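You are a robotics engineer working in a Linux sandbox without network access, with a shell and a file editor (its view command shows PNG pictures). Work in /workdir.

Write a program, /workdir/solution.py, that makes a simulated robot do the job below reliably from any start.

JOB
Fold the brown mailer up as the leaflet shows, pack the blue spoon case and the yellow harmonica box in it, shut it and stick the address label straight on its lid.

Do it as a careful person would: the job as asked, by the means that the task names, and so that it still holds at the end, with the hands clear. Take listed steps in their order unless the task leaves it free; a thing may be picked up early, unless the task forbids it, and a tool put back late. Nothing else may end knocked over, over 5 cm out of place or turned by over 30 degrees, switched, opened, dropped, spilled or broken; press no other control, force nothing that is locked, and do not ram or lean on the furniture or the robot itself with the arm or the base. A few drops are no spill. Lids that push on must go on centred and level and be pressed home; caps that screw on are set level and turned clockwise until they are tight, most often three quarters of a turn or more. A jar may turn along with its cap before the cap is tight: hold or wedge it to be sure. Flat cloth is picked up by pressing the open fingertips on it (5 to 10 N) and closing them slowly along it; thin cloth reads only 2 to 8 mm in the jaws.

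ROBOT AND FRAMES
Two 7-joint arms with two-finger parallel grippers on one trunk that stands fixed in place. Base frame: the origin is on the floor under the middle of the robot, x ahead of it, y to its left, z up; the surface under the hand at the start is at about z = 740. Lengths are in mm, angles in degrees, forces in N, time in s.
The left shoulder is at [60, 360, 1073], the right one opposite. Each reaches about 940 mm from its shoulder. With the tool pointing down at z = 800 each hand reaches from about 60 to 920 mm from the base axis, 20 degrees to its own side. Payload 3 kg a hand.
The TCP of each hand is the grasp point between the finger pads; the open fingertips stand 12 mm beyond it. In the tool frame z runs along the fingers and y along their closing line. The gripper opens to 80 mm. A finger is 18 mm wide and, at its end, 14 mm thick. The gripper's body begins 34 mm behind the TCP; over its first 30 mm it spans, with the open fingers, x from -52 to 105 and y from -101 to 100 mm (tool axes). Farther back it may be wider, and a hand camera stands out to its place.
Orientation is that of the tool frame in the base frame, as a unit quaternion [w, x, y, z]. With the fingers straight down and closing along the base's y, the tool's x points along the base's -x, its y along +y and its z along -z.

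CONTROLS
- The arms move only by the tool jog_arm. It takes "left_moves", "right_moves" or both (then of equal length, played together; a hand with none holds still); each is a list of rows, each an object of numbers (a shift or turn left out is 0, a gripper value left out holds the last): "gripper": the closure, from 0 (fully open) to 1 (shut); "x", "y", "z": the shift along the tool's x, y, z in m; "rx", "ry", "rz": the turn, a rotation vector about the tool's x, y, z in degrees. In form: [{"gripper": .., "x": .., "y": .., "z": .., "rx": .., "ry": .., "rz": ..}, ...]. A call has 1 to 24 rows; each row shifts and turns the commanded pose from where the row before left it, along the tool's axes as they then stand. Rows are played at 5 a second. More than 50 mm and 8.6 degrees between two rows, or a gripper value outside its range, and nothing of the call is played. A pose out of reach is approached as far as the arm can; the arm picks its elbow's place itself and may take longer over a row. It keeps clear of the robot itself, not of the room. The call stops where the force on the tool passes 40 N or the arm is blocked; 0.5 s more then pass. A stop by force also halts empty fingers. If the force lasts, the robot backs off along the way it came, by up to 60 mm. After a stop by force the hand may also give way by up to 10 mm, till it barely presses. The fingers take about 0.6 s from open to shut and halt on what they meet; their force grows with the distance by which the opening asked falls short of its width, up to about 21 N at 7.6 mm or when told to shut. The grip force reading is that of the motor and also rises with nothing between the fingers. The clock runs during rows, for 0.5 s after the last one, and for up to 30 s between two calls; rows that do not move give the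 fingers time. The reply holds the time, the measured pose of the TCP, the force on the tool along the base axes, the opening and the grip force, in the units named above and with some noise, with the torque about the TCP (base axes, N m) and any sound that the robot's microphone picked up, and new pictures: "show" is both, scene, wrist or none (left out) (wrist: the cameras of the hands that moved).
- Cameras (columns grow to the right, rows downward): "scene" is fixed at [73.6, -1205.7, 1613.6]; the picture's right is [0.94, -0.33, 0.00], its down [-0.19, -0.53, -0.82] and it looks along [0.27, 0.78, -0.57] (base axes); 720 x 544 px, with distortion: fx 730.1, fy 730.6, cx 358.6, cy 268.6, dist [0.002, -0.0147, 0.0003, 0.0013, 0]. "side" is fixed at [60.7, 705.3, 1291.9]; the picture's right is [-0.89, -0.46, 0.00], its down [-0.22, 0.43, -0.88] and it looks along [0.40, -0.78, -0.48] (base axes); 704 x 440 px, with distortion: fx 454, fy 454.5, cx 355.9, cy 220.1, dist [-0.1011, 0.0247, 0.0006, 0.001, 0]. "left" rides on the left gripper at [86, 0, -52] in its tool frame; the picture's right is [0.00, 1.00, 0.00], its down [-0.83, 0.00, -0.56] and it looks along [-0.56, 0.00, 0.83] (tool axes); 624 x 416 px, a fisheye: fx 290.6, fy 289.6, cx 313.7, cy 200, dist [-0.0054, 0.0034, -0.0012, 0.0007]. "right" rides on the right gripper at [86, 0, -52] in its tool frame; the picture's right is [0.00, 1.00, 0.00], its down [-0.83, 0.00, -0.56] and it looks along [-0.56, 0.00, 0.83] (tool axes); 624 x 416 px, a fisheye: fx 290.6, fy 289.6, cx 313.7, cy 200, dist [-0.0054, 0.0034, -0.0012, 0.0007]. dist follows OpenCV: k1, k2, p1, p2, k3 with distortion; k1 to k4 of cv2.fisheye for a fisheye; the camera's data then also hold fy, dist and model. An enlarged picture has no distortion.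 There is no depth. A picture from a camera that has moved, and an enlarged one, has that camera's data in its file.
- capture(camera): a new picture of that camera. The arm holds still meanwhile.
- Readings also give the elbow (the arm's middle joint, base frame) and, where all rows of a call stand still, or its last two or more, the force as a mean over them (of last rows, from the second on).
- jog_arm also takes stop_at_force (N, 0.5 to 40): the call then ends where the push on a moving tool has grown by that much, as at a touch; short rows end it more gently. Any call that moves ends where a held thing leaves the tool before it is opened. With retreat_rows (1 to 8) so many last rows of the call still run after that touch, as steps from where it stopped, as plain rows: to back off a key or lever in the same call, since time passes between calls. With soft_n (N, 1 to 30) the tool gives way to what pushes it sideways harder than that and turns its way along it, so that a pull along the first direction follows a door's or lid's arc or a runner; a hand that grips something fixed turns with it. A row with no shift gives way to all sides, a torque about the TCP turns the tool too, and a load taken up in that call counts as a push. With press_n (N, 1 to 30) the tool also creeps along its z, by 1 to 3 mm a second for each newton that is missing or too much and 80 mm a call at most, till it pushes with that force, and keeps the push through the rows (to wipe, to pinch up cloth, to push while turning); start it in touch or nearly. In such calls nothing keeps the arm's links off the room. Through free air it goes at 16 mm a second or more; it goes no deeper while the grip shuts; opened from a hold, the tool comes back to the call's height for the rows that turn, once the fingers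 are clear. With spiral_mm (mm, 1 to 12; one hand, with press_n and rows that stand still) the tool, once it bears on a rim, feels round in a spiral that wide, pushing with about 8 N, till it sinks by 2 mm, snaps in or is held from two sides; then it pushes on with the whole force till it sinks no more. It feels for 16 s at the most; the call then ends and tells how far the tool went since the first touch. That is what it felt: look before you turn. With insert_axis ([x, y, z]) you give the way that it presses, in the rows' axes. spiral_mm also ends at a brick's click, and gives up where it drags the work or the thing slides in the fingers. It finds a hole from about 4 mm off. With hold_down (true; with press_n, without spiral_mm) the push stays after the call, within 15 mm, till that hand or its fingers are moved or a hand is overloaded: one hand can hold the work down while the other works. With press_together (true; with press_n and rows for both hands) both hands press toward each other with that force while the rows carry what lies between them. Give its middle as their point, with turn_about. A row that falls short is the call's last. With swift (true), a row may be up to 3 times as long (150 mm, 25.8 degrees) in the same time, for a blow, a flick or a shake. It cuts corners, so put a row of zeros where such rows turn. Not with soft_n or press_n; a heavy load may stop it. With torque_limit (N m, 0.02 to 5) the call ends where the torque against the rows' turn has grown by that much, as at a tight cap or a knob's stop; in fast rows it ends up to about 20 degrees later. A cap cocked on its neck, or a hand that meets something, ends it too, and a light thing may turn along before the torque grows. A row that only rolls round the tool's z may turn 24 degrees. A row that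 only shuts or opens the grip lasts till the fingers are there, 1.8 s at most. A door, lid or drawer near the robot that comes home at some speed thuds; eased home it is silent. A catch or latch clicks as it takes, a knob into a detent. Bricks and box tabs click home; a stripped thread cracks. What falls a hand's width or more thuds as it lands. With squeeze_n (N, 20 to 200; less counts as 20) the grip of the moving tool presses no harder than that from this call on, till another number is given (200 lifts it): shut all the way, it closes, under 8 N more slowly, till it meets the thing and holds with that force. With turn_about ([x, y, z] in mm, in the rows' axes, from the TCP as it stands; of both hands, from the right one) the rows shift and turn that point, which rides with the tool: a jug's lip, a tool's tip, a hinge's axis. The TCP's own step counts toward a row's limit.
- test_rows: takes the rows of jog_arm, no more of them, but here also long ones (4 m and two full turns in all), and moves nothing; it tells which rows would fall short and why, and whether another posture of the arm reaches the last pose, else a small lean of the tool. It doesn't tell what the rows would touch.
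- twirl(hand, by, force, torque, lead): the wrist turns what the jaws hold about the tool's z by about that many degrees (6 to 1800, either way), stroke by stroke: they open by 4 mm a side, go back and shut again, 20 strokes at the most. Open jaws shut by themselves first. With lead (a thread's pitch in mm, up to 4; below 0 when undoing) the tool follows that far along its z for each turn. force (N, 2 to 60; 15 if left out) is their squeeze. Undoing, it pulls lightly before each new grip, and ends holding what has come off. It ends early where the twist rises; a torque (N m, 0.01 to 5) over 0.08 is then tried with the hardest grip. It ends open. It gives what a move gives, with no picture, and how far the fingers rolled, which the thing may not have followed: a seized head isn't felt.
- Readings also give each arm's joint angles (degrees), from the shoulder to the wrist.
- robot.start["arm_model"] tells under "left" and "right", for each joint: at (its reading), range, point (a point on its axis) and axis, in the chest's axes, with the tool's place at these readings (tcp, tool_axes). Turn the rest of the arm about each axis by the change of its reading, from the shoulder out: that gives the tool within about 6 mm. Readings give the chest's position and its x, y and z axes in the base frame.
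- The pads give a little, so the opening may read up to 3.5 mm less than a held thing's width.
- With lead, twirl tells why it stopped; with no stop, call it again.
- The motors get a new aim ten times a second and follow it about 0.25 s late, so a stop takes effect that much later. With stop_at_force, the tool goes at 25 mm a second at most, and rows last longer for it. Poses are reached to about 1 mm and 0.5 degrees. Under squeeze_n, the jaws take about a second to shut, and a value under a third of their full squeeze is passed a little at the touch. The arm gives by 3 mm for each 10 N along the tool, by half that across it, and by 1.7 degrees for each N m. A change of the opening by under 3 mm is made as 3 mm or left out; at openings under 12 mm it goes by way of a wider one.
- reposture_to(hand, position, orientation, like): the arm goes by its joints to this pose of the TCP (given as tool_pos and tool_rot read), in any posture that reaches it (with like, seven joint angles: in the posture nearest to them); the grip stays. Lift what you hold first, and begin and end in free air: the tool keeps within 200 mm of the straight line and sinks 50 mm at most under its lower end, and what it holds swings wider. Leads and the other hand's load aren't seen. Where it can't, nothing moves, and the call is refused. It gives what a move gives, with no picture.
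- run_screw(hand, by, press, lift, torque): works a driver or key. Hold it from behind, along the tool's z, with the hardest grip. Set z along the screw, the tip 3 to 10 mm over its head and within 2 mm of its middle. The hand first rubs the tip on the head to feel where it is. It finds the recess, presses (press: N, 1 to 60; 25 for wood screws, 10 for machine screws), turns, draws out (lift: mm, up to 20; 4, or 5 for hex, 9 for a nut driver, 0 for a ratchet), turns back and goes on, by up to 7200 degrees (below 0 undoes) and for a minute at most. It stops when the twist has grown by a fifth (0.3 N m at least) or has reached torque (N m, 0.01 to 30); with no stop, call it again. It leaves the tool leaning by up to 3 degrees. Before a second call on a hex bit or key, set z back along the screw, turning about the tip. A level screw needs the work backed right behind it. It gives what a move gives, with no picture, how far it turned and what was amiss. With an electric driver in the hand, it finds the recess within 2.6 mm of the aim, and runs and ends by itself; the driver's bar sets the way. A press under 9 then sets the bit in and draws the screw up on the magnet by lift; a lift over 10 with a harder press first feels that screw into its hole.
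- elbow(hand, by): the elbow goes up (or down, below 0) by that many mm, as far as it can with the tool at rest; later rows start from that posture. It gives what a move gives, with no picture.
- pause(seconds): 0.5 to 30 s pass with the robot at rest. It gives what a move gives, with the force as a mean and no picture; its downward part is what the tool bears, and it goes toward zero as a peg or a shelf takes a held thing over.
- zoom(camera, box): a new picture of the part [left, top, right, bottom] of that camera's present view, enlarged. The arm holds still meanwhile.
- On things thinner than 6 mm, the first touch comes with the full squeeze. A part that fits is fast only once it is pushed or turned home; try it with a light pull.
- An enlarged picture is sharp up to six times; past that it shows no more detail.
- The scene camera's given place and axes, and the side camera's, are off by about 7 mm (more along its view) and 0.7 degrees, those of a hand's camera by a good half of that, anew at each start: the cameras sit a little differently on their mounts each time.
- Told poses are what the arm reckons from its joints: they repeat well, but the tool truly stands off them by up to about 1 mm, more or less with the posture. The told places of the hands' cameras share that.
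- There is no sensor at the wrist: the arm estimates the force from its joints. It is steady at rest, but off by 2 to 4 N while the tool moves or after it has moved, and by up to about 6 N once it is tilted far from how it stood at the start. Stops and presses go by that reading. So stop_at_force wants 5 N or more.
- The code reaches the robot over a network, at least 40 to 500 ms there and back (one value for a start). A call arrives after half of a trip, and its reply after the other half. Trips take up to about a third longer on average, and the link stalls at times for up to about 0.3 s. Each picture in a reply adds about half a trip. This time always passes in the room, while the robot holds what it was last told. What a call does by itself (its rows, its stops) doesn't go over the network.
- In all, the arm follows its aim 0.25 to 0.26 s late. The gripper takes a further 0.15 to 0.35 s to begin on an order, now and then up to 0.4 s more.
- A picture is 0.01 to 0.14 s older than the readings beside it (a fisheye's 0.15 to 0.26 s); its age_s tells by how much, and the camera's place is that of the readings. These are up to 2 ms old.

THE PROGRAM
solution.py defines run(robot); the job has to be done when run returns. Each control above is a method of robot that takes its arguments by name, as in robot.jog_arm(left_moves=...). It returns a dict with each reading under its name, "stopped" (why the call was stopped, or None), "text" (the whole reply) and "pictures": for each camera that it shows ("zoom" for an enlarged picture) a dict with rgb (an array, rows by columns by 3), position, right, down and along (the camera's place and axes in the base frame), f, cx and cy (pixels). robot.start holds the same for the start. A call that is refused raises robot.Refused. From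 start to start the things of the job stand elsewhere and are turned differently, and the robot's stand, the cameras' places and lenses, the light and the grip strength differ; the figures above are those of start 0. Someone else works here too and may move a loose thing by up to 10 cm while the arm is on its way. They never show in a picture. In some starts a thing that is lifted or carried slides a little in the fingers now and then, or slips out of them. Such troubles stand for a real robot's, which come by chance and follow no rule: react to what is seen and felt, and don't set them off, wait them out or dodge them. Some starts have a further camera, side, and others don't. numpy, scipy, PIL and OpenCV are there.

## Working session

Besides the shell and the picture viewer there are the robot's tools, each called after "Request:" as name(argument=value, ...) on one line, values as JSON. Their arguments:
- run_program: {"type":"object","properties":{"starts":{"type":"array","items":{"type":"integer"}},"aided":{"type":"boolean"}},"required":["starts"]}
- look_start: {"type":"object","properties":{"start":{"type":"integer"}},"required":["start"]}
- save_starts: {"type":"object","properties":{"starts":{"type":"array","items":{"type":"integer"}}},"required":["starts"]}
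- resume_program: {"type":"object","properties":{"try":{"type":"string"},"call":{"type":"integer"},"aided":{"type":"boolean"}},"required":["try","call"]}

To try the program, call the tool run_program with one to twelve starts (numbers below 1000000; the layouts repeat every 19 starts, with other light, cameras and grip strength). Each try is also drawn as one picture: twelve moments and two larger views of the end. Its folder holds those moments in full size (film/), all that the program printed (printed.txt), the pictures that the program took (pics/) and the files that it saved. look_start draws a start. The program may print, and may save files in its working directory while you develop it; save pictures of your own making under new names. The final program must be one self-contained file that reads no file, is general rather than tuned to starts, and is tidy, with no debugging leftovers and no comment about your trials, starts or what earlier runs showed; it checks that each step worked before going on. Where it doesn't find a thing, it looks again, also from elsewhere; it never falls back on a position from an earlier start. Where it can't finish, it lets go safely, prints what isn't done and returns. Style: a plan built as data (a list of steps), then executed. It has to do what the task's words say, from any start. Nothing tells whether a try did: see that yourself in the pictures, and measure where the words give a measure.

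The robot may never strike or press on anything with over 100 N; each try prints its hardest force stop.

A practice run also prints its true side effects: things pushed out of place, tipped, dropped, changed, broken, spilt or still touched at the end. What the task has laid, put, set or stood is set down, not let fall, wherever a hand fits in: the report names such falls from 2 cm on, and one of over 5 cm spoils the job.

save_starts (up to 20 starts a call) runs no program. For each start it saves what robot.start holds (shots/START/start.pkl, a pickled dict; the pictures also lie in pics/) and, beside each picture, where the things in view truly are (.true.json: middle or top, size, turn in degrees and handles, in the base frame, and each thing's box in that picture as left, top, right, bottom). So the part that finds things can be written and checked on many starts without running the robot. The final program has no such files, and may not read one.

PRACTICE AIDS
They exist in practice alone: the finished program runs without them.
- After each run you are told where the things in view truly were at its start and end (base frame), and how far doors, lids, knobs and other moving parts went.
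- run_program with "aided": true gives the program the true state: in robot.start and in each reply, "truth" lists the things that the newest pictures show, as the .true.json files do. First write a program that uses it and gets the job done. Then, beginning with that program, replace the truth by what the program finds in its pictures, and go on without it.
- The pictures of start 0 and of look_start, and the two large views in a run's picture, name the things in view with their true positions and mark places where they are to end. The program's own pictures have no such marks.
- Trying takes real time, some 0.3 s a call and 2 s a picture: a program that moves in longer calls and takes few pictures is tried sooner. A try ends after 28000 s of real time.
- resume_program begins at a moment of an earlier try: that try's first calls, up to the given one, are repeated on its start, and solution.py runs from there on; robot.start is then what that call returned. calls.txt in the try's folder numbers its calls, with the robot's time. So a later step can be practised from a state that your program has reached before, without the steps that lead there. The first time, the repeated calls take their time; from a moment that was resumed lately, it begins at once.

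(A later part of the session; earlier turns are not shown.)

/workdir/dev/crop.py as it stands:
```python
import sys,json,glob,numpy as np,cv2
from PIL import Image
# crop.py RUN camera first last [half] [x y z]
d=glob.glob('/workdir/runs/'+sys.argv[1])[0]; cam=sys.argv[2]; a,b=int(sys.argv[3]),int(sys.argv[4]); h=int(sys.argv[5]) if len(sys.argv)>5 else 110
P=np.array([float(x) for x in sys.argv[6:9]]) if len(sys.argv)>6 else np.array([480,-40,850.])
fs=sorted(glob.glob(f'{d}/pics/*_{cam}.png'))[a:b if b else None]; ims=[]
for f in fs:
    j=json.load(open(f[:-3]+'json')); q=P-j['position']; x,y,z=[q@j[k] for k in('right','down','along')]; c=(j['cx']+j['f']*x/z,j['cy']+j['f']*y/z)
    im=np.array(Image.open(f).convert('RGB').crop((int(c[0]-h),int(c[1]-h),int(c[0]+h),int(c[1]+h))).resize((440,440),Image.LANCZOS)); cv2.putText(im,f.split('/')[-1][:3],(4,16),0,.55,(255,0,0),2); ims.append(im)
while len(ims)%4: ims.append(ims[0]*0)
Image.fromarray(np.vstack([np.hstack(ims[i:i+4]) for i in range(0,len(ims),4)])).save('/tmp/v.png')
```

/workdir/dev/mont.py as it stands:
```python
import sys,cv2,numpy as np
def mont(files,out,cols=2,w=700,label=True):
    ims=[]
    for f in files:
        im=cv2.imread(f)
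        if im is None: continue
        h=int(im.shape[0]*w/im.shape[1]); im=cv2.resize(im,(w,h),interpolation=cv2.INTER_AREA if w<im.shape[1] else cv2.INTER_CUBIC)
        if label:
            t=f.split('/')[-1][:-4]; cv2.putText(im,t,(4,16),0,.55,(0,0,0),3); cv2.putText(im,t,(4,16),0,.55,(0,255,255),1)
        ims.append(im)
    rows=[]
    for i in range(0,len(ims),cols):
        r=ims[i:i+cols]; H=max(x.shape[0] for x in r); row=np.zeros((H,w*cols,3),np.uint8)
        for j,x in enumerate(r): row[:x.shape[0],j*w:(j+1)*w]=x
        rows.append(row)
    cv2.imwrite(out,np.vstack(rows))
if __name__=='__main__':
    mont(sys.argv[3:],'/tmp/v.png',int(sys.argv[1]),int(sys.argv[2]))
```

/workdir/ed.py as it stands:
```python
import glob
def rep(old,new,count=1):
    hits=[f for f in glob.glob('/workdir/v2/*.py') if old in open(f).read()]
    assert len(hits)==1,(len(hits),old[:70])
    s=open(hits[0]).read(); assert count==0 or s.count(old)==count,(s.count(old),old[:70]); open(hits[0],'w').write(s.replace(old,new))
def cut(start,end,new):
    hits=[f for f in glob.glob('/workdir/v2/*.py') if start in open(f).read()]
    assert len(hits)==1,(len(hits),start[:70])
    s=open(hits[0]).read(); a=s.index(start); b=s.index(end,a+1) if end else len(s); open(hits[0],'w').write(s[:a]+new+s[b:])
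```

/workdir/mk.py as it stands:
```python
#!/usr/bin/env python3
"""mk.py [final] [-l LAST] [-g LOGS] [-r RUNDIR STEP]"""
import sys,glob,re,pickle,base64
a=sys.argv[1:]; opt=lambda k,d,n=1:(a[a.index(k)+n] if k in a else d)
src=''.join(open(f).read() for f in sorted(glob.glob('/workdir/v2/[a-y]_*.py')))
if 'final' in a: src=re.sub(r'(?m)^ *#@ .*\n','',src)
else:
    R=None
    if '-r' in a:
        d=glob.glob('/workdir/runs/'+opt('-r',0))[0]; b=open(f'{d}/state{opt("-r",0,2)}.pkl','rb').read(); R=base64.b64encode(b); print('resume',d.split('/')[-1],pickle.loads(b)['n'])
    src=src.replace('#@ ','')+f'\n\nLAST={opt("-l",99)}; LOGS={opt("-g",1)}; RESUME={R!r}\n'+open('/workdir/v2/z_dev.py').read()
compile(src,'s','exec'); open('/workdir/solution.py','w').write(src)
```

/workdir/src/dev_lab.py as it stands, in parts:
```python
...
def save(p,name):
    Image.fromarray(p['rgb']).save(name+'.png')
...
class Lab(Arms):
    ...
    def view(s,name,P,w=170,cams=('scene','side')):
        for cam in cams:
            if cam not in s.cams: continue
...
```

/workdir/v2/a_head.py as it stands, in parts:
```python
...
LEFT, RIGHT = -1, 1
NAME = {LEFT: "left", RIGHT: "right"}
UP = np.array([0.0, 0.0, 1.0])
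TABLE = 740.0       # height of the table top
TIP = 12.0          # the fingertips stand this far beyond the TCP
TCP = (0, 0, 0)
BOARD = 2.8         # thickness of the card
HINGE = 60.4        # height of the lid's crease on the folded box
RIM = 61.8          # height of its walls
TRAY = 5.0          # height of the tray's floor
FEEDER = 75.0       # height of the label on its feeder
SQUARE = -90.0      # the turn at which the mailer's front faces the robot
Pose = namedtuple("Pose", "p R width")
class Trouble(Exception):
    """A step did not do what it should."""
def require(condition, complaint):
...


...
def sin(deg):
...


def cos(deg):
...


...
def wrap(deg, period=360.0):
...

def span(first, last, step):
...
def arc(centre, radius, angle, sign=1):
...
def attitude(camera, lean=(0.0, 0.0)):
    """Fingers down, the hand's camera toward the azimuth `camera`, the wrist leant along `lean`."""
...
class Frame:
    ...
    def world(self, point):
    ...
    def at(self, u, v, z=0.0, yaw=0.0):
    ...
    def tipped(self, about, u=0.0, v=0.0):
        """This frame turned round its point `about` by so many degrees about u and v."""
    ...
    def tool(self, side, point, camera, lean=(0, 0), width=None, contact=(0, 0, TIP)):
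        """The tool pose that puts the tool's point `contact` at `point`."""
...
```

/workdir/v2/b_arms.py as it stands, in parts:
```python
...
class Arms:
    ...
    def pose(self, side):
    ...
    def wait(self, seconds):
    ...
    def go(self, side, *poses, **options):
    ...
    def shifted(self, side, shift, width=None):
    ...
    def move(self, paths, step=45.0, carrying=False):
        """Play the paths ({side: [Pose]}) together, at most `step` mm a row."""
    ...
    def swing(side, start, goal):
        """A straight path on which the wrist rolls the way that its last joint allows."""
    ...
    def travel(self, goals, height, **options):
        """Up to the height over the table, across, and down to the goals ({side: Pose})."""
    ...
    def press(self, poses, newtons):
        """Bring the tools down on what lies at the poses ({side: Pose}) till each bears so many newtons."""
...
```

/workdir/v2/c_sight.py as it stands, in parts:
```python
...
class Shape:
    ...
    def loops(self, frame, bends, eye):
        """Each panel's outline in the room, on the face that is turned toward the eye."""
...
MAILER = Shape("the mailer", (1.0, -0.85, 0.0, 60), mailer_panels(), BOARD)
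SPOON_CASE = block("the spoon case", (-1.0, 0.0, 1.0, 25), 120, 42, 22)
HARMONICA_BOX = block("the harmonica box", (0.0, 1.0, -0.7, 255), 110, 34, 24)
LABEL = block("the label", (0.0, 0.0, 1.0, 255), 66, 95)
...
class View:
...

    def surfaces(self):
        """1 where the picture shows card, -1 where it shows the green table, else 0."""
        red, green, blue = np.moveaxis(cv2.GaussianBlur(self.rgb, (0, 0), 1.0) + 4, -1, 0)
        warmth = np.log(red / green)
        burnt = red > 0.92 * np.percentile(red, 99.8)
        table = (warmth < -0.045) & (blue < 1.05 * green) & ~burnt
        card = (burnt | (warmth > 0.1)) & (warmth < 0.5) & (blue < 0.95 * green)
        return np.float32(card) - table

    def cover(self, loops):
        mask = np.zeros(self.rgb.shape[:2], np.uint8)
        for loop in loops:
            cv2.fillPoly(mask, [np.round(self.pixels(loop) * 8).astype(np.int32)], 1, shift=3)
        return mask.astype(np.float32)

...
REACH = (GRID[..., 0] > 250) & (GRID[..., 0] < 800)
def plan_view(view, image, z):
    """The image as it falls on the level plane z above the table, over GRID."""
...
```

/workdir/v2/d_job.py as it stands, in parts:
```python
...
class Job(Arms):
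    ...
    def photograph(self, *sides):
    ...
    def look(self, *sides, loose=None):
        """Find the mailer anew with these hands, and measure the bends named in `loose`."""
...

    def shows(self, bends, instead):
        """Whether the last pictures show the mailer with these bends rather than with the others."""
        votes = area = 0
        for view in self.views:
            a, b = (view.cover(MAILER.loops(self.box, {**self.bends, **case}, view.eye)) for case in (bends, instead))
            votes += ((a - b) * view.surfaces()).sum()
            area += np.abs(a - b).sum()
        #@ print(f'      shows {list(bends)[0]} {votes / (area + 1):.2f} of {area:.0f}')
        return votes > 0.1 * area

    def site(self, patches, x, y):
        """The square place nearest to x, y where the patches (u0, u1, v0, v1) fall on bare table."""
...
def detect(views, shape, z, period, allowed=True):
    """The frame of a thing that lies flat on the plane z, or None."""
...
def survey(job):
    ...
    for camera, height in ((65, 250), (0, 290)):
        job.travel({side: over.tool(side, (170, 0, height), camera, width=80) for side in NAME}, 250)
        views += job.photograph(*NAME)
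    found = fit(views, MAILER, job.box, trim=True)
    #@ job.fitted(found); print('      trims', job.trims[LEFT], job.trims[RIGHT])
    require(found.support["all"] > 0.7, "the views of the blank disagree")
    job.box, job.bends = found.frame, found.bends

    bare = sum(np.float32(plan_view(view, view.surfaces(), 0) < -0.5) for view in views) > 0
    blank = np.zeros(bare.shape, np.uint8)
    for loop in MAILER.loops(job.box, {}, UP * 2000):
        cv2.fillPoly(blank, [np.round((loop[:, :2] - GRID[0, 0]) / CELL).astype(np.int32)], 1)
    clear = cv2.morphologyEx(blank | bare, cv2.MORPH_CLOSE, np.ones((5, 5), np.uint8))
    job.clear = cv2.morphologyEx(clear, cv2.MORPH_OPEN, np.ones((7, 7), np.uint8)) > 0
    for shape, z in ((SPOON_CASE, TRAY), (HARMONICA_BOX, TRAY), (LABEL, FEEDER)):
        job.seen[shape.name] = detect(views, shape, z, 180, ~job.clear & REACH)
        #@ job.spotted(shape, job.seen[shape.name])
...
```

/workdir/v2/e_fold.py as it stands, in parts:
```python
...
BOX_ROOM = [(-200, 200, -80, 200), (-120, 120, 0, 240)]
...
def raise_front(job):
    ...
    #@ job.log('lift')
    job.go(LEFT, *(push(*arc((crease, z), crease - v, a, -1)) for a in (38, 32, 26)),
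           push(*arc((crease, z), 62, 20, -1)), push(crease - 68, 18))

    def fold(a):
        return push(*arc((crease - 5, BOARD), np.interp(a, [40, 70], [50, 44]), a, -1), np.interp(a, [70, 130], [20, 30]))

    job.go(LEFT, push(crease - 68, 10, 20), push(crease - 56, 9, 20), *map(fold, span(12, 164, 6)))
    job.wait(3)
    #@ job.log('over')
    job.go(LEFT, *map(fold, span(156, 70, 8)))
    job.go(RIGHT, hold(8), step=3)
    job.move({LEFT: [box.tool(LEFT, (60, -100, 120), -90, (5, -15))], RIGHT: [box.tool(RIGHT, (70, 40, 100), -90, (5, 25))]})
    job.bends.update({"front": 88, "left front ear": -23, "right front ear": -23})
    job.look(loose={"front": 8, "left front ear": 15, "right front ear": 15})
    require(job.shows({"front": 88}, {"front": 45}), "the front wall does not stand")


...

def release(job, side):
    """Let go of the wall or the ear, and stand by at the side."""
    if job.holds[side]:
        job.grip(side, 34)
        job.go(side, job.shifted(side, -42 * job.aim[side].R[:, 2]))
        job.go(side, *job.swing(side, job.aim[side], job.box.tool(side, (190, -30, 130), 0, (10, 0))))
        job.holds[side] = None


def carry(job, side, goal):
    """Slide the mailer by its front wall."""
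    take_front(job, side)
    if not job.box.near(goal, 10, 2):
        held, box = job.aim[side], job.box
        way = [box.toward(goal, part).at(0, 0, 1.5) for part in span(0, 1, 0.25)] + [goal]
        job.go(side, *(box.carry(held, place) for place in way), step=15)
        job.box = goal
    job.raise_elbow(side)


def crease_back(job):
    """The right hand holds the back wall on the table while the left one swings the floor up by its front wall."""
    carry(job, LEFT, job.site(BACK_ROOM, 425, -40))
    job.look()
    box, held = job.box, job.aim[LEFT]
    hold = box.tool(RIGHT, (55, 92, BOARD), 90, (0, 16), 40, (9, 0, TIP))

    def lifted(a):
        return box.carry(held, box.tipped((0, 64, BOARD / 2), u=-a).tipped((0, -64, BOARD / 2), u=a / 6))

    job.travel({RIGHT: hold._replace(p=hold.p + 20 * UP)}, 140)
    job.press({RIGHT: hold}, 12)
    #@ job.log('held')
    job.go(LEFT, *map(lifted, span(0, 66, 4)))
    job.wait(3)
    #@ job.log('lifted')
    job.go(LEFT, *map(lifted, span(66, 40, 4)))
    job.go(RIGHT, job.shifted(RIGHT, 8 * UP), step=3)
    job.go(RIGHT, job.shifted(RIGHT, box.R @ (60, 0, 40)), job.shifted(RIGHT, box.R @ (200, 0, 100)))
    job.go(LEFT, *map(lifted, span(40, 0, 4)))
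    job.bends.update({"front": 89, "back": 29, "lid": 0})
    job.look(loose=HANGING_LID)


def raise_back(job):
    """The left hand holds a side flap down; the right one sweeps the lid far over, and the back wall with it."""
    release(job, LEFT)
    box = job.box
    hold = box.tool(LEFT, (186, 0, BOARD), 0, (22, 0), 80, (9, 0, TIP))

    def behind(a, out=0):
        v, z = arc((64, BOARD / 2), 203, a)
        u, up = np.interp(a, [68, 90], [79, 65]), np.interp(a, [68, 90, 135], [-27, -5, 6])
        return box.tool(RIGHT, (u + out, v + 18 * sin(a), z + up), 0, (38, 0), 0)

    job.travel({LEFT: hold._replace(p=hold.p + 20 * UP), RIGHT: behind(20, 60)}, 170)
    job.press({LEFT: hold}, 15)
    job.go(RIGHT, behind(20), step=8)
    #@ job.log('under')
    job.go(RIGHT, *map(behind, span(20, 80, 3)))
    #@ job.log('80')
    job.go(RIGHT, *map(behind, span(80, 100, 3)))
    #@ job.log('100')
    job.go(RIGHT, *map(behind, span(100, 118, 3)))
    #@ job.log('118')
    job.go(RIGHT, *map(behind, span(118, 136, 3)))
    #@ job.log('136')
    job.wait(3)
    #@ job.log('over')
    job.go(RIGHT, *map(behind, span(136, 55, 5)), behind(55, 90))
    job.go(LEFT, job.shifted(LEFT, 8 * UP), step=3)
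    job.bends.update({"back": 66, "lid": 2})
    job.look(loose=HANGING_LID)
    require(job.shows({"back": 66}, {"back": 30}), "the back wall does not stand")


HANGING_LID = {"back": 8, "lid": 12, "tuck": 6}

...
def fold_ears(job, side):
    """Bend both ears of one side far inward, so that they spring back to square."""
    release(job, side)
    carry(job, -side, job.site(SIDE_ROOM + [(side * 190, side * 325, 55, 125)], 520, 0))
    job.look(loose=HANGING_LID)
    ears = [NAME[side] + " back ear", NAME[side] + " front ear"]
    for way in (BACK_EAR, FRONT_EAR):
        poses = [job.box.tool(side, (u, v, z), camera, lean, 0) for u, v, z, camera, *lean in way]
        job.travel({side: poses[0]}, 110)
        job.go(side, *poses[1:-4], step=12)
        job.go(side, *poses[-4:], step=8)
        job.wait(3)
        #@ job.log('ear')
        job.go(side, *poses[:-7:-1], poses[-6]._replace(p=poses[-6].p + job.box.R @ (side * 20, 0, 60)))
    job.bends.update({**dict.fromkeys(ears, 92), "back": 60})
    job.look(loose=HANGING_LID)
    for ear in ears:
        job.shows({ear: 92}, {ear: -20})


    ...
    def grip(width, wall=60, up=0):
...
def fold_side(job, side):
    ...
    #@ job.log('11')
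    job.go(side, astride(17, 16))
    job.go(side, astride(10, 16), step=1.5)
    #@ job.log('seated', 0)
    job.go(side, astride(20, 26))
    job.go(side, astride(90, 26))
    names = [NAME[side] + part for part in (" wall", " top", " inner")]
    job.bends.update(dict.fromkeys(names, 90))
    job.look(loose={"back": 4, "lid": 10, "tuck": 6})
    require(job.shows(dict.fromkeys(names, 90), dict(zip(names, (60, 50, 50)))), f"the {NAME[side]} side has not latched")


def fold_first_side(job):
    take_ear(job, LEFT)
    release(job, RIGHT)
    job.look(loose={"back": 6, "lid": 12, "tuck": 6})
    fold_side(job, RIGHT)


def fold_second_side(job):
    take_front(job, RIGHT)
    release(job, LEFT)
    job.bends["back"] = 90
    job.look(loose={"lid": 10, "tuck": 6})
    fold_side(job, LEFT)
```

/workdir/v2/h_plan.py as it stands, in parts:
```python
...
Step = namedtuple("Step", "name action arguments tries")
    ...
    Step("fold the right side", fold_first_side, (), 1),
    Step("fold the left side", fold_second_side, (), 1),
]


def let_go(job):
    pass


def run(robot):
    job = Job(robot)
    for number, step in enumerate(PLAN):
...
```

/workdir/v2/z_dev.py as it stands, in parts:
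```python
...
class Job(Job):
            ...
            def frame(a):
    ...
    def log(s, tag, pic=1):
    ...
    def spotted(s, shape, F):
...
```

```bash
cd /workdir && python3 - <<'E'
from ed import *
cut("    def surfaces(self):","    def cover(self, loops):", '''    def surfaces(self, mailer):
        """1 where the picture shows card, -1 where it shows the table, whose colour is taken beside the mailer."""
        red, green, blue = np.moveaxis(cv2.GaussianBlur(self.rgb, (0, 0), 1.0) + 4, -1, 0)
        warmth, chill = np.log(red / green), np.log(blue / green)
        beside = cv2.dilate(mailer, np.ones((31, 31))) > cv2.dilate(mailer, np.ones((9, 9)))
        if not beside.any():
            return 0 * mailer
        warmth, chill = warmth - np.percentile(warmth[beside], 35), chill - np.median(chill[beside])
        burnt = red > 0.92 * np.percentile(red, 99.8)
        table = (warmth < 0.07) & (chill < 0.2) & ~burnt
        card = (burnt | (warmth > 0.17)) & (warmth < 0.6) & (chill < 0.1)
        return np.float32(card) - table

''')
rep('''    def shows(self, bends, instead):''','''    def outline(self, view, bends=()):
        return view.cover(MAILER.loops(self.box, {**self.bends, **dict(bends)}, view.eye))

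    def shows(self, bends, instead):''')
rep('''            a, b = (view.cover(MAILER.loops(self.box, {**self.bends, **case}, view.eye)) for case in (bends, instead))
            votes += ((a - b) * view.surfaces()).sum()''','''            a, b = self.outline(view, bends), self.outline(view, instead)
            votes += ((a - b) * view.surfaces(np.maximum(a, b))).sum()''')
rep("plan_view(view, view.surfaces(), 0)","plan_view(view, view.surfaces(job.outline(view)), 0)")
rep('''        job.shows({ear: 92}, {ear: -20})''','''        require(job.shows({ear: 92}, {ear: -20}), f"the {ear} is not turned in")''')
rep("hold = box.tool(LEFT, (186, 0, BOARD), 0, (22, 0), 80, (9, 0, TIP))","hold = box.tool(LEFT, (212, 0, BOARD), 0, (10, 0), 80, (9, 0, TIP))")
cut("    job.go(RIGHT, *map(behind, span(20, 80, 3)))","    job.wait(3)\n    #@ job.log('over')\n    job.go(RIGHT, *map(behind, span(136","    job.go(RIGHT, *map(behind, span(20, 131, 3)))\n")
rep("span(136, 55, 5)","span(131, 55, 5)")
rep('job.bends.update({"back": 66, "lid": 2})','job.bends["back"] = 68')
rep('''job.shows({"back": 66}, {"back": 30})''','''job.shows({"back": 68}, {"back": 30})''')
rep('''HANGING_LID = {"back": 8, "lid": 12, "tuck": 6}''','''HANGING_LID = {"back": 8, "lid": 3}''')
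rep('''"front": 89, "back": 29, "lid": 0''','''"front": 89, "back": 29''')
rep('''job.look(loose={"back": 4, "lid": 10, "tuck": 6})''','''job.look(loose=HANGING_LID)''')
rep('''job.look(loose={"back": 6, "lid": 12, "tuck": 6})''','''job.look(loose=HANGING_LID)''')
rep('''job.look(loose={"lid": 10, "tuck": 6})''','''job.look(loose={"lid": 3})''')
rep('''    Step("fold the left side", fold_second_side, (), 1),
''','''    Step("fold the left side", fold_second_side, (), 1),
    Step("lay the lid back", lay_lid_back, (), 1),
    Step("fold the right wing", fold_wing, (RIGHT,), 1),
    Step("fold the left wing", fold_wing, (LEFT,), 1),
    Step("pack the spoon case", pack, (SPOON_CASE, 9), 1),
    Step("push it to the back", push_back, (SPOON_CASE, 35), 1),
    Step("pack the harmonica box", pack, (HARMONICA_BOX, -15), 1),
    Step("shut the lid", shut, (), 1),
    Step("stick the label on", stick_label, (), 1),
''')
cut("def release(job, side):","def carry(job", '''def release(job, side):
    """Let go of the mailer, and stand by at the side."""
    what, job.holds[side] = job.holds[side], None
    if what == "tuck":
        job.go(side, *(tuck_grip(job.box, side, a, 92) for a in span(5, LID_AT_REST, 5)))
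        job.bends.update({"lid": LID_AT_REST - 90, "tuck": 64})
    if what == "rim":
        job.go(side, job.shifted(side, 8 * UP), step=3)
    elif what:
        job.grip(side, 40)
    if what:
        job.go(side, job.shifted(side, -45 * job.aim[side].R[:, 2]))
        standby = job.box.tool(side, (200, 120 if what == "tuck" else -30, 170 if what == "tuck" else 130), 0, (10, 0))
        job.go(side, *job.swing(side, job.aim[side], standby))


''')
E
cat > v2/f_pack.py <<'E'
# ---------------------------------------------------------------- the lid

LID_AT_REST = 25    # how far over level the lid stands once it has been laid back
OPEN_LID = {"lid": 8, "tuck": 12}


def lid_frame(box, rise):
    """The mailer's frame turned with the lid, which stands `rise` over level behind the box."""
    return box.tipped((0, 64, HINGE), u=rise)


def tuck_grip(box, side, rise, slope, width=0, out=0):
    """The jaws along the tuck flap, which stands `slope` over level."""
    flap = lid_frame(box, rise).tipped((0, 188.7, HINGE), u=slope - rise - 90)
    return flap.tool(side, (52, 188.7, HINGE + 36 + out), 0, (8, 0), width, TCP)


def take_tuck(job, side, slope):
    rise = 90 + job.bends["lid"]
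    job.travel({side: tuck_grip(job.box, side, rise, slope, 70, 45)}, 210)
    job.go(side, tuck_grip(job.box, side, rise, slope, 70), step=15)
    job.grip(side, 0)
    job.wait(0.5)
    job.holds[side] = "tuck"
    #@ job.log('tuck')
    require(1.5 < job.pose(side).width < 6, "the tuck flap is not in the jaws")
    return rise


def lay_lid_back(job):
    """Bend the lid far back, out of the way of the hands; that also creases its tuck flap."""
    carry(job, RIGHT, job.site(BOX_ROOM, 470, 0))
    job.look(loose={"lid": 5})
    rise = take_tuck(job, LEFT, 90)
    job.go(LEFT, *(tuck_grip(job.box, LEFT, a, 92) for a in span(rise, -22, 6)))
    job.wait(2)
    #@ job.log('back')
    job.go(LEFT, *(tuck_grip(job.box, LEFT, a, 92) for a in span(-22, 5, 6)))
    job.bends.update({"lid": -85, "tuck": 87})


def fold_wing(job, side):
    """The other hand holds the lid level by its tuck flap; this one folds the wing far over."""
    release(job, side)
    if job.holds[-side] != "tuck":
        job.look(loose=OPEN_LID)
        rise = take_tuck(job, -side, 92)
        job.go(-side, *(tuck_grip(job.box, -side, a, 92) for a in span(rise, 5, 5)))
        job.bends.update({"lid": -85, "tuck": 87})
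    lid, wing = lid_frame(job.box, 5), NAME[side] + " wing"

    def finger(u, z, lean=35):
        return lid.tool(side, (u, 142, HINGE + z), 0, (lean, 0), 0, (-9, 0, TIP))

    def fold(a):
        return finger(*arc((92, 0), 39, a), np.interp(a, [45, 110, 160], [35, 25, 5]))

    job.travel({side: finger(160, 30)}, 130)
    job.go(side, finger(155, -22), finger(128, -22), step=12)
    job.go(side, finger(127, 0), finger(122, 26), step=6)
    job.go(side, *map(fold, span(45, 160, 8)))
    job.wait(3)
    #@ job.log('wing')
    job.go(side, *map(fold, span(150, 70, 10)), finger(160, 80, 25))
    job.bends[wing] = 95
    job.look()
    require(job.shows({wing: 95}, {wing: 30}), f"the {wing} does not stand")


# ---------------------------------------------------------------- packing

def hold_rim(job, side):
    """Steady the box under a fingertip on its side wall."""
    if job.holds[side] != "rim":
        hold = job.box.tool(side, (101, -44, RIM), 0, (38, 0), 0, (9, 0, TIP))
        job.travel({side: hold._replace(p=hold.p + 25 * UP)}, 120)
        job.press({side: hold}, 9)
        job.holds[side] = "rim"


def over(frame, height, width=80):
    """The left hand above a thing that lies along the frame's u."""
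    return frame.at(0, 0, 0, wrap(frame.yaw + 60, 180) - 60 - frame.yaw).tool(LEFT, (0, 0, height), 0, width=width)


def find(job, shape):
    """Look closely at one of the goods till it is seen twice in the same place."""
    place = job.seen[shape.name]
    for _ in range(5):
        job.travel({LEFT: over(place, 110)}, 150)
        found = detect(job.photograph(LEFT), shape, TRAY, 180, REACH)
        #@ job.spotted(shape, found)
        require(found, f"{shape.name} was not found")
        job.seen[shape.name] = found
        if np.linalg.norm(found.origin - place.origin) < 25:
            return found
        place = found
    raise Trouble(f"{shape.name} does not lie still")


def pack(job, shape, v):
    """Set one of the goods down on the box's floor, at v."""
    if job.holds[RIGHT] != "rim":
        release(job, RIGHT)
    job.look(loose=OPEN_LID)
    hold_rim(job, RIGHT)
    place = find(job, shape)
    depth = shape.height - 12

    def inside(z, width=0):
        return job.box.tool(LEFT, (0, v, BOARD + depth + z), 0, width=width)

    job.go(LEFT, over(place, shape.height + 15, shape.width + 22))
    job.go(LEFT, over(place, depth, shape.width + 22), step=12)
    job.grip(LEFT, 0)
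    job.wait(0.5)
    #@ job.log('got', 0)
    require(abs(job.pose(LEFT).width - shape.width + 1) < 4, f"{shape.name} is not in the jaws")
    job.go(LEFT, job.shifted(LEFT, 25 * UP), step=10, carrying=True)
    job.travel({LEFT: inside(75)}, 90, carrying=True)
    #@ job.log('over', 0)
    job.go(LEFT, inside(25), step=10, carrying=True)
    job.go(LEFT, inside(3), step=5, carrying=True)
    #@ job.log('down')
    job.grip(LEFT, shape.width + 5)
    job.go(LEFT, inside(20, None), step=8)
    job.go(LEFT, inside(85, None), step=15)
    #@ job.log('put'); job.spotted(shape, job.box)


def push_back(job, shape, v):
    """Slide what lies in the box to v, to make room for the fingers."""
    def fingers(v, z):
        return job.box.tool(LEFT, (0, v, z), 0, width=0)

    end = v - shape.width / 2 - 16
    job.go(LEFT, fingers(-31, 95), fingers(-31, 70))
    job.go(LEFT, fingers(-31, 19), step=10)
    job.go(LEFT, fingers(end, 19), step=4)
    #@ job.log('pushed')
    job.go(LEFT, fingers(end - 6, 19), fingers(end - 6, 100), step=15)
    #@ job.log('up'); job.spotted(shape, job.box)


E
cat > v2/g_close.py <<'E'
# ---------------------------------------------------------------- shutting

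def shut(job):
    """The right hand brings the lid over with its tuck flap bent far in, and steers the flap into the box."""
    release(job, RIGHT)
    job.look(loose=OPEN_LID)
    box = job.box
    hold_rim(job, LEFT)
    rise = take_tuck(job, RIGHT, 92)

    def raised(a, width=0, out=0):
        return tuck_grip(box, RIGHT, a, np.interp(a, [25, 100], [92, 150]), width, out)

    def astride(v, z, width, lean=0):
        return box.tool(RIGHT, (10, v, z), 0, (5, lean), width, (0, -width / 2, TIP))

    def on_lid(past, inset, slant, width):
        """The back finger on the lid, which stands `past` beyond upright; the front one before the flap."""
        v, z = arc((64, HINGE), 124.7 - inset, 90 + past)
        return astride(v + 1.4 * cos(past), z + 1.4 * sin(past), width, 90 - past - slant)

    def backstop(v, z, u=10):
        return box.tool(LEFT, (u, v, z), 90, (0, 38), 60, (-9, 0, TIP))

    job.go(RIGHT, *map(raised, span(rise, 100, 5)))
    job.wait(2)
    #@ job.log('100')
    job.go(RIGHT, *map(raised, span(100, 70, 5)))
    job.grip(RIGHT, 60)
    job.go(RIGHT, raised(70, 60, 50))
    job.holds[RIGHT] = None
    #@ job.log('free')
    job.travel({RIGHT: astride(160, 205, 80, 40)}, 235)
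    job.go(RIGHT, astride(135, 165, 80, 40), step=12)
    job.go(RIGHT, on_lid(-20, 15, 70, 80), on_lid(0, 15, 50, 80), on_lid(15, 22, 38, 80), on_lid(30, 30, 25, 80),
           on_lid(44, 47, 14, 80), step=6)
    #@ job.log('44')
    job.go(RIGHT, *(on_lid(44, 47, 14 + 22 * part, 80 - 34 * part) for part in span(0, 1, 0.1)))
    #@ job.log('folded')
    job.go(LEFT, job.shifted(LEFT, 8 * UP), box.tool(LEFT, (160, -44, 90), 0, (38, 0), 0), step=10)
    job.holds[LEFT] = None
    job.move({LEFT: [box.tool(LEFT, (170, 130, 90), 0, (30, 0), 0)], RIGHT: [on_lid(54, 47, 36, 46)]})
    job.go(LEFT, *job.swing(LEFT, job.aim[LEFT], backstop(130, 60, 60)), backstop(110, 45))
    job.go(LEFT, backstop(66, 42), step=5)
    #@ job.log('stop')
    job.go(RIGHT, *(on_lid(a, 47, 36, 43) for a in span(54, 75, 2)))
    #@ job.log('75')
    job.go(RIGHT, *(on_lid(75 + 5 * part, 47, 36 - 30 * part, 46 + 14 * part) for part in span(0, 1, 0.1)))
    job.go(RIGHT, astride(-10, 80, 40), astride(-36, 82, 0), step=10)
    #@ job.log('sprung')
    job.go(RIGHT, astride(-36, 59.5, 0), step=1.5)
    job.wait(2)
    #@ job.log('pressed')
    job.move({RIGHT: [astride(-36, 130, 0)], LEFT: [backstop(110, 80)]}, step=10)
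    job.bends.update({"lid": 90, "tuck": 90})
    job.look()
    require(job.shows({"lid": 90}, {"lid": 50}), "the lid has sprung open")


# ---------------------------------------------------------------- the label

LABEL_PLACE = 20    # the leaflet shows the label upright, this far right of the lid's middle


def label_grip(label, side, u, z, width, lean):
    """The jaws from the side over the label's free end, the lower fingertip at u, z."""
    return label.tool(side, (u, -37, z), -90, (lean, 0), width, (0, width / 2, TIP))


def find_label(job):
    place = job.seen[LABEL.name]
    place = place.at(0, 0, 0, wrap(place.yaw - SQUARE, 180) + SQUARE - place.yaw)
    job.travel({RIGHT: place.tool(RIGHT, (0, 50, 125), -90, width=80)}, 200)
    found = detect(job.photograph(RIGHT), LABEL, FEEDER, 180, REACH)
    #@ job.spotted(LABEL, found)
    require(found, "the label was not found")
    return found.at(0, 0, 0, wrap(found.yaw - SQUARE, 180) + SQUARE - found.yaw)


def peel_label(job):
    """Take the label off its feeder; gives the hand that holds it."""
    label = find_label(job)
    wrist = label.world((190, -37, 0))
    side = RIGHT if math.hypot(wrist[0] - 60, wrist[1] + 360) > 325 else LEFT
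    if side == LEFT:
        job.travel({RIGHT: Pose(np.array([450.0, -640.0, TABLE + 360]), attitude(-135), 80)}, 260)

    def jaws(u, z, width):
        return label_grip(label, side, u, z, width, 48)

    job.travel({side: jaws(60, 45, 30)}, 190)
    job.go(side, jaws(45, 9, 30), jaws(17, 3, 30), step=8)
    job.go(side, *(jaws(17, 3 + (30 - width) * 0.2, width) for width in span(24, 0, 6)))
    #@ job.log('pinch')
    job.go(side, jaws(10, 35, 0), jaws(5, 60, 0), step=3)
    job.go(side, jaws(5, 95, 0))
    #@ job.log('peeled')
    return side


def stick_label(job):
    """One hand lays the label's free edge on the lid; the other pins it there, and then presses it on all over."""
    job.look()
    side = peel_label(job)
    spot = job.box.at(LABEL_PLACE, 1, RIM - 0.8)

    def jaws(u, z, width=0, v=0):
        return label_grip(spot.at(side * 5, v), side, u, z, 0, 32)._replace(width=width)

    def pin(v, z):
        return spot.tool(-side, (4, v, z), 90, (0, 35), 26, (9, 0, TIP))

    def dab(u, v, z):
        return spot.tool(-side, (u, v, z - 1.5 + v * 0.026), 0, width=0)

    job.travel({-side: spot.tool(-side, (200, 100, 90), 0, (10, 0))}, 150)
    job.travel({side: jaws(-7, 58)}, 170)
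    job.go(-side, *job.swing(-side, job.aim[-side], pin(120, 70)))
    #@ job.log('over')
    job.go(side, jaws(-7, 44), jaws(3, 36), jaws(9, 24), step=2)
    #@ job.log('laid'); job.spotted(LABEL, spot)
    job.go(-side, pin(36, 35), pin(36, 10), step=12)
    job.press({-side: pin(36, 0)}, 10)
    job.grip(side, 8)
    job.go(side, jaws(16, 22, 8, -28), step=2)
    #@ job.log('away'); job.spotted(LABEL, spot)
    job.move({side: [jaws(30, 40, 8, -35), jaws(160, 90, 8, -35)], -side: [pin(36, 8), pin(36, 40)]}, step=15)
    job.travel({-side: dab(0, 0, 10)}, 110)
    for u, v in itertools.product((-24, -8, 8, 24), (33, 0, -33)):
        job.go(-side, *(dab(u, v, z) for z in (5, 5, 0, -3, -3, -3, 5)))
    job.go(-side, job.shifted(-side, 60 * UP))
    job.look()
    #@ job.spotted(LABEL, spot)


E
./mk.py -l 8 -g 1 -r 076_start29 7
```

```text
resume 076_start29 184
```

Request:
resume_program(try="076_start29", call=184, aided=true)

```text
start 29: the program ran to its end; ended at 360 s after 36 calls; force stops 0; side effects: sold box left back ear is still touched; picture: runs/077_start29/film.png
truly, at the start (base frame, mm): brown mailer middle [423.0, 21.0, 741.0], turned -108.0 degrees; blue spoon case middle [384.0, 392.0, 756.0], turned -146.0 degrees; brown mailer inside top [426.0, 20.0, 743.0], turned -108.0 degrees; yellow harmonica box middle [429.0, 317.0, 757.0], turned -153.0 degrees; address label middle [398.0, -409.0, 815.0], turned -118.0 degrees; brown mailer right lid wing middle [566.0, -145.0, 741.0], turned to 0.0 degrees (shut 90.0, open 0.0); brown mailer tuck flap middle [683.0, -63.0, 741.0], turned to -0.0 degrees (shut 90.0, open 0.0); brown mailer lid middle [599.0, -36.0, 741.0], turned to 0.0 degrees (shut 90.0, open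 0.0); brown mailer left inner wall middle [484.0, 210.0, 741.0], turned to 0.0 degrees (shut 90.0, open 0.0); sold tray middle [407.0, 354.0, 745.0], turned -149.0 degrees; brown mailer right back ear middle [471.0, -129.0, 741.0], turned to 0.0 degrees (shut 90.0, open 0.0); mailer leaflet middle [856.0, -1.0, 873.0], turned -94.0 degrees; brown mailer left wall top middle [474.0, 179.0, 741.0], turned to 0.0 degrees (shut 90.0, open 0.0); brown mailer back wall middle [512.0, -7.0, 741.0], turned to -0.0 degrees (shut 90.0, open 0.0); brown mailer left back ear middle [550.0, 115.0, 741.0], turned to 0.0 degrees (shut 90.0, open 0.0); brown mailer left outer wall middle [464.0, 148.0, 741.0], turned to 0.0 degrees (shut 90.0, open 0.0)
truly, at the end (base frame, mm): brown mailer middle [520.0, 0.0, 741.0], turned -90.0 degrees; blue spoon case middle [384.0, 392.0, 756.0], turned -146.0 degrees; brown mailer inside top [524.0, 0.0, 743.0], turned -90.0 degrees; yellow harmonica box middle [429.0, 317.0, 757.0], turned -153.0 degrees; brown mailer left back ear middle [556.0, 100.0, 770.0], turned to 89.4 degrees (shut 90.0, open 0.0); brown mailer left outer wall middle [520.0, 132.0, 746.0], turned to 8.3 degrees (shut 90.0, open 0.0); brown mailer left front ear middle [484.0, 100.0, 770.0], turned to 88.7 degrees (shut 90.0, open 0.0); brown mailer left wall top middle [520.0, 165.0, 751.0], turned to 0.0 degrees (shut 90.0, open 0.0); brown mailer left lid wing middle [589.0, 114.0, 864.0], turned to -1.3 degrees (shut 90.0, open 0.0); brown mailer left inner wall middle [519.0, 197.0, 755.0], turned to 0.3 degrees (shut 90.0, open 0.0); brown mailer back wall middle [585.0, 0.0, 771.0], turned to 88.5 degrees (shut 90.0, open 0.0); brown mailer right lid wing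 middle [589.0, -114.0, 864.0], turned to -0.3 degrees (shut 90.0, open 0.0); brown mailer front wall middle [456.0, -1.0, 771.0], turned to 89.4 degrees (shut 90.0, open 0.0); brown mailer lid middle [589.0, 0.0, 863.0], turned to -1.1 degrees (shut 90.0, open 0.0); brown mailer tuck flap middle [593.0, 0.0, 951.0], turned to -0.3 degrees (shut 90.0, open 0.0); brown mailer right inner wall middle [521.0, -115.0, 809.0], turned to 43.1 degrees (shut 90.0, open 0.0)
truly, parts that move: brown mailer right lid wing turns from 90 (shut) to 0 (open) degrees: 0 at the start, -1.2 to 0.4 on the way, -0.3 at the end; brown mailer tuck flap turns from 90 (shut) to 0 (open) degrees: -0 at the start, -5 to -0 on the way, -0.3 at the end; brown mailer lid turns from 90 (shut) to 0 (open) degrees: 0 at the start, -1.2 to 7.8 on the way, -1.1 at the end; brown mailer left inner wall turns from 90 (shut) to 0 (open) degrees: 0 at the start, 0 to 2 on the way, 0.3 at the end; brown mailer right back ear turns from 90 (shut) to 0 (open) degrees: 0 at the start, 0 to 162 on the way, 89.4 at the end; brown mailer left wall top turns from 90 (shut) to 0 (open) degrees: 0 at the start, -0.5 to 2 on the way, 0 at the end; brown mailer back wall turns from 90 (shut) to 0 (open) degrees: -0 at the start, -0 to 94.8 on the way, 88.5 at the end; brown mailer left back ear turns from 90 (shut) to 0 (open) degrees: 0 at the start, -1 to 162.8 on the way, 89.4 at the end
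== 7 fold the right side (call 184, 299 s)
[190] righted L(-100 25 37)F(-2 -0 4)w3 q-20,26,5 R(73 -63 47)F(0 -1 1)w3 q17,7,11 box(-1 2 2|1|0) back=89 lbear=90
[197] look    sup 0.65 moved(-1 0|0.7) back~85 lid~6 | box(0 1 2|-0|0) 
[201] rolled  L(-115 25 36)F(0 -1 4)w3 q39,24,-14 R(255 -24 101)F(2 -0 0)w0 q17,50,28 box(-8 3 42|2|23) lwall=23
[205] open    L(-99 26 38)F(-1 -0 0)w3 q-22,28,5 R(111 -24 90)F(1 0 4)w60 q20,73,27 box(-4 -5 1|-3|0) lbear=93 lwall=9 rinne=13 rtop=24 rwall=90
[208] 240     L(-100 26 38)F(-0 1 0)w3 q-22,27,5 R(91 -24 33)F(2 0 1)w36 q3,11,16 box(-4 -4 1|-3|0) rbear=90 rinne=55 rtop=98
[212] 11      L(-97 25 38)F(4 2 1)w3 q-22,27,6 R(96 -23 34)F(1 -5 24)w20 q-3,7,18 box(1 -3 1|-1|0) lbear=90 rinne=75 rtop=89
[214] seated  L(-98 26 38)F(3 -0 2)w3 q-21,27,6 R(96 -23 34)F(0 -6 25)w20 q-3,7,18 box(1 -2 1|-1|0) rinne=78
[219] look    sup 0.43 moved(0 -0|-0.2) back~83 lid~7 | box(0 1 1|0|0) rinne=43 rtop=55 rwall=50
      shows right wall -0.97 of 1421
fold the right side: the right side has not latched
   at ['fold_first_side:898', 'fold_side:891', 'require:40']
[220] FAILED  L(-99 26 38)F(2 -0 4)w3 q-22,28,5 R(140 20 243)F(-0 0 -1)w80 q-2,0,48 box(0 1 1|0|0) 
Not done: fold the right side; fold the left side; lay the lid back; fold the right wing; fold the left wing; pack the spoon case; push it to the back; pack the harmonica box; shut the lid; stick the label on
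```

```bash
cd /workdir && python3 dev/crop.py 077_start29 scene 1 0 70 520 -80 790; cp /tmp/v.png /tmp/a.png; python3 dev/mont.py 2 880 runs/077_start29/fit197r.jpg runs/077_start29/fit219r.jpg; python3 -c "
from PIL import Image
a,b=Image.open('/tmp/a.png'),Image.open('/tmp/v.png'); o=Image.new('RGB',(1760,a.height+b.height)); o.paste(a,(0,0)); o.paste(b,(0,a.height)); o.save('/tmp/v.png')"; cat src/s3.py
```

```text
BACK_EAR = [(190, 108, 70, -10, 25, 8), (190, 108, 22, -10, 25, 8), (148, 108, 22, -10, 25, 8), (149, 83, 26, -10, 25, 8), (147, 66, 31, -20, 22, 5),
            (139, 52, 35, -30, 18, 3), (126, 41, 37, -40, 15, 0), (110, 35, 37, -48, 12, 0), (94, 35, 37, -58, 8, 0),
            (79, 41, 36, -70, 5, 0), (68, 54, 34, -80, 5, 0), (68, 58, 33, -80, 5, 0)]
FRONT_EAR = [(u, v, z, 0, 10, 0) for u, v, z in [(137, -116, 80), (137, -116, 35), (148, -76, 35), (146, -53, 35), (136, -37, 35), (120, -26, 35),
            (106, -22, 35), (96, -20, 35), (84, -21, 35), (71, -27, 35), (68, -31, 35)]]

def ears(g, F, s):
    h = HAND[s]
    for name, way, off in (('back', BACK_EAR, 6), ('front', FRONT_EAR, 5)):
        P = [F.tool((u, v, z), cam, lean, 0, side=s) for u, v, z, cam, *lean in way]
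        g.travel({h: P[0]}, 850); g.call('elbow', hand=h, by=200)
        g.move({h: P[1:off + 2]}, step=12); g.log('90', F, q=True)
        g.move({h: P[off + 2:]}, step=8); g.call('pause', seconds=3); g.log(name, F, q=True)
        g.move({h: P[:off - 1:-1] + [P[off]._replace(p=P[off].p + F.R @ (s * 20, 0, 60))]}); g.log('free', F)

def ear_grip(F, s, width=0, wall=95, dz=0):
    return F.tipped((0, 64, 1.4), u=wall - 90).tool((100, 28, 43 + dz), -90, (0, -8), width, (0, 0, 0), s)

def take_ear(g, F, s):
    h = HAND[s]
    g.travel({h: ear_grip(F, s, 36, 59, 40)._replace(p=F.world((s * 100, 30, 110)))}, 850)
    g.move({h: [ear_grip(F, s, 36, 59, 25), ear_grip(F, s, 36, 59)]}, step=12); g.log('at ear', F, q=True)
    g.move({h: [ear_grip(F, s, 0, 59)]})
    g.move({h: [ear_grip(F, s, 0, a) for a in span(59, 97, 4)]}); g.log('righted', F, q=True)

def free_ear(g, F, s):
    h = HAND[s]
    g.move({h: [ear_grip(F, s, 30, 97)]}); g.move({h: [ear_grip(F, s, 30, 97, 40), F.tool((170, -10, 130), -60, (15, -10), 0, side=s)]}); g.log('freed', F)

def let_go(g, F, s):
    h = HAND[s]
    g.move({h: [grip(F, s, 0, 92)]}); g.move({h: [grip(F, s, 36, 90)]}); g.move({h: [grip(F, s, 36, 90, 36), F.tool((200, -40, 90), 0, (20, 0), 36, side=s)]})

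V = -24
def side_up(g, F, s, hold):
    h, o = HAND[s], HAND[-s]
    G = lambda a: hold(F.tipped((-s * 103, 0, 0), v=-s * a), -s)
    P = lambda u, z, cam, lean, w=0: F.tool((u, V, z), cam, (lean, 0), w, (0, w / 2, TIP), s)
    g.travel({h: P(255, 110, 0, 25)}, 860); g.call('elbow', hand=h, by=200)
    g.move({h: [P(255, 100, 0, 25), P(250, 90, 0, 25)], o: [G(12), G(24)]}, step=12); g.log('rolled', F, q=True)
    g.move({h: [P(212, 90, 0, 25), P(205, 108, 0, 25)]}, step=8)
    g.move({h: [P(197, 115, 0, 25), P(186, 111, 0, 25), P(177, 96, 0, 25), P(162, 86, 0, 25)], o: [G(18), G(12), G(6), G(0)]}, step=4); g.log('scooped', F)
    g.move({h: [P(147, 98, -30, 25), P(120, 108, -60, 30), P(87, 104, -90, 35)]}, step=5)
    g.move({h: [P(83, 100, -90, 36, 25), P(80, 96, -90, 36, 60)]}, step=5); g.log('open', F)
    g.move({h: [P(73, 85, -90, 35, 60), P(62, 65, -90, 32, 58)]}, step=4); g.log('180', F)
    g.move({h: [P(63, 54, -90, 26, 54), P(66, 43, -90, 22, 48)]}, step=3); g.log('210', F)

def side_down(g, F, s):
    h = HAND[s]
    P = lambda u, z, lean, w=0: F.tool((u, V, z), -90, (lean, 0), w, (0, w / 2, TIP), s)
    g.move({h: [P(66, 30, 14, 44), P(73, 22, 5, 35)]}, step=3); g.log('240', F)
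    g.move({h: [P(84, 18, 0, 23), P(90, 17.5, 0, 16)]}, step=2); g.log('260', F)
    g.move({h: [P(97.5, 17, 0, 4)]}); g.log('shut', F)
    g.move({h: [P(97.5, 11, 0, 4)]}, step=1); g.log('11', F)
    seat(g, F, s)

def seat(g, F, s):
    h = HAND[s]
    P = lambda z, w: F.tool((100, V, z), -90, (0, 0), w, side=s)
    g.move({h: [P(17, 16)]}); g.move({h: [P(10, 16)]}, step=1.5); g.log('seated', F)
    g.move({h: [P(20, 26)]}); g.move({h: [P(90, 26)]}); g.log('done', F)

def take_front(g, F, s):
    h = HAND[s]
    g.travel({h: grip(F, s, 36, 89, 40)}, 850)
    g.move({h: [grip(F, s, 36, 89)]}, step=15); g.move({h: [grip(F, s, 0, 89)]}); g.log('pinch', F, q=True)

def swap(g, F, s):
    """hand s takes the front wall over"""
    h, o = HAND[s], HAND[-s]
    g.move({o: [grip(F, -s, 40, 90)]}); g.move({o: [grip(F, -s, 40, 90, 50), F.tool((190, -30, 120), 0, (10, 0), 0, side=-s)]})
    LEAN[0] = 10
    g.travel({h: grip(F, s, 40, 90, 40)}, 860)
    g.move({h: [grip(F, s, 40, 90)]}, step=15); g.move({h: [grip(F, s, 0, 90)]}); g.move({h: [grip(F, s, 0, 90)]}); g.log('pinch', F, 'scene', q=True)
```

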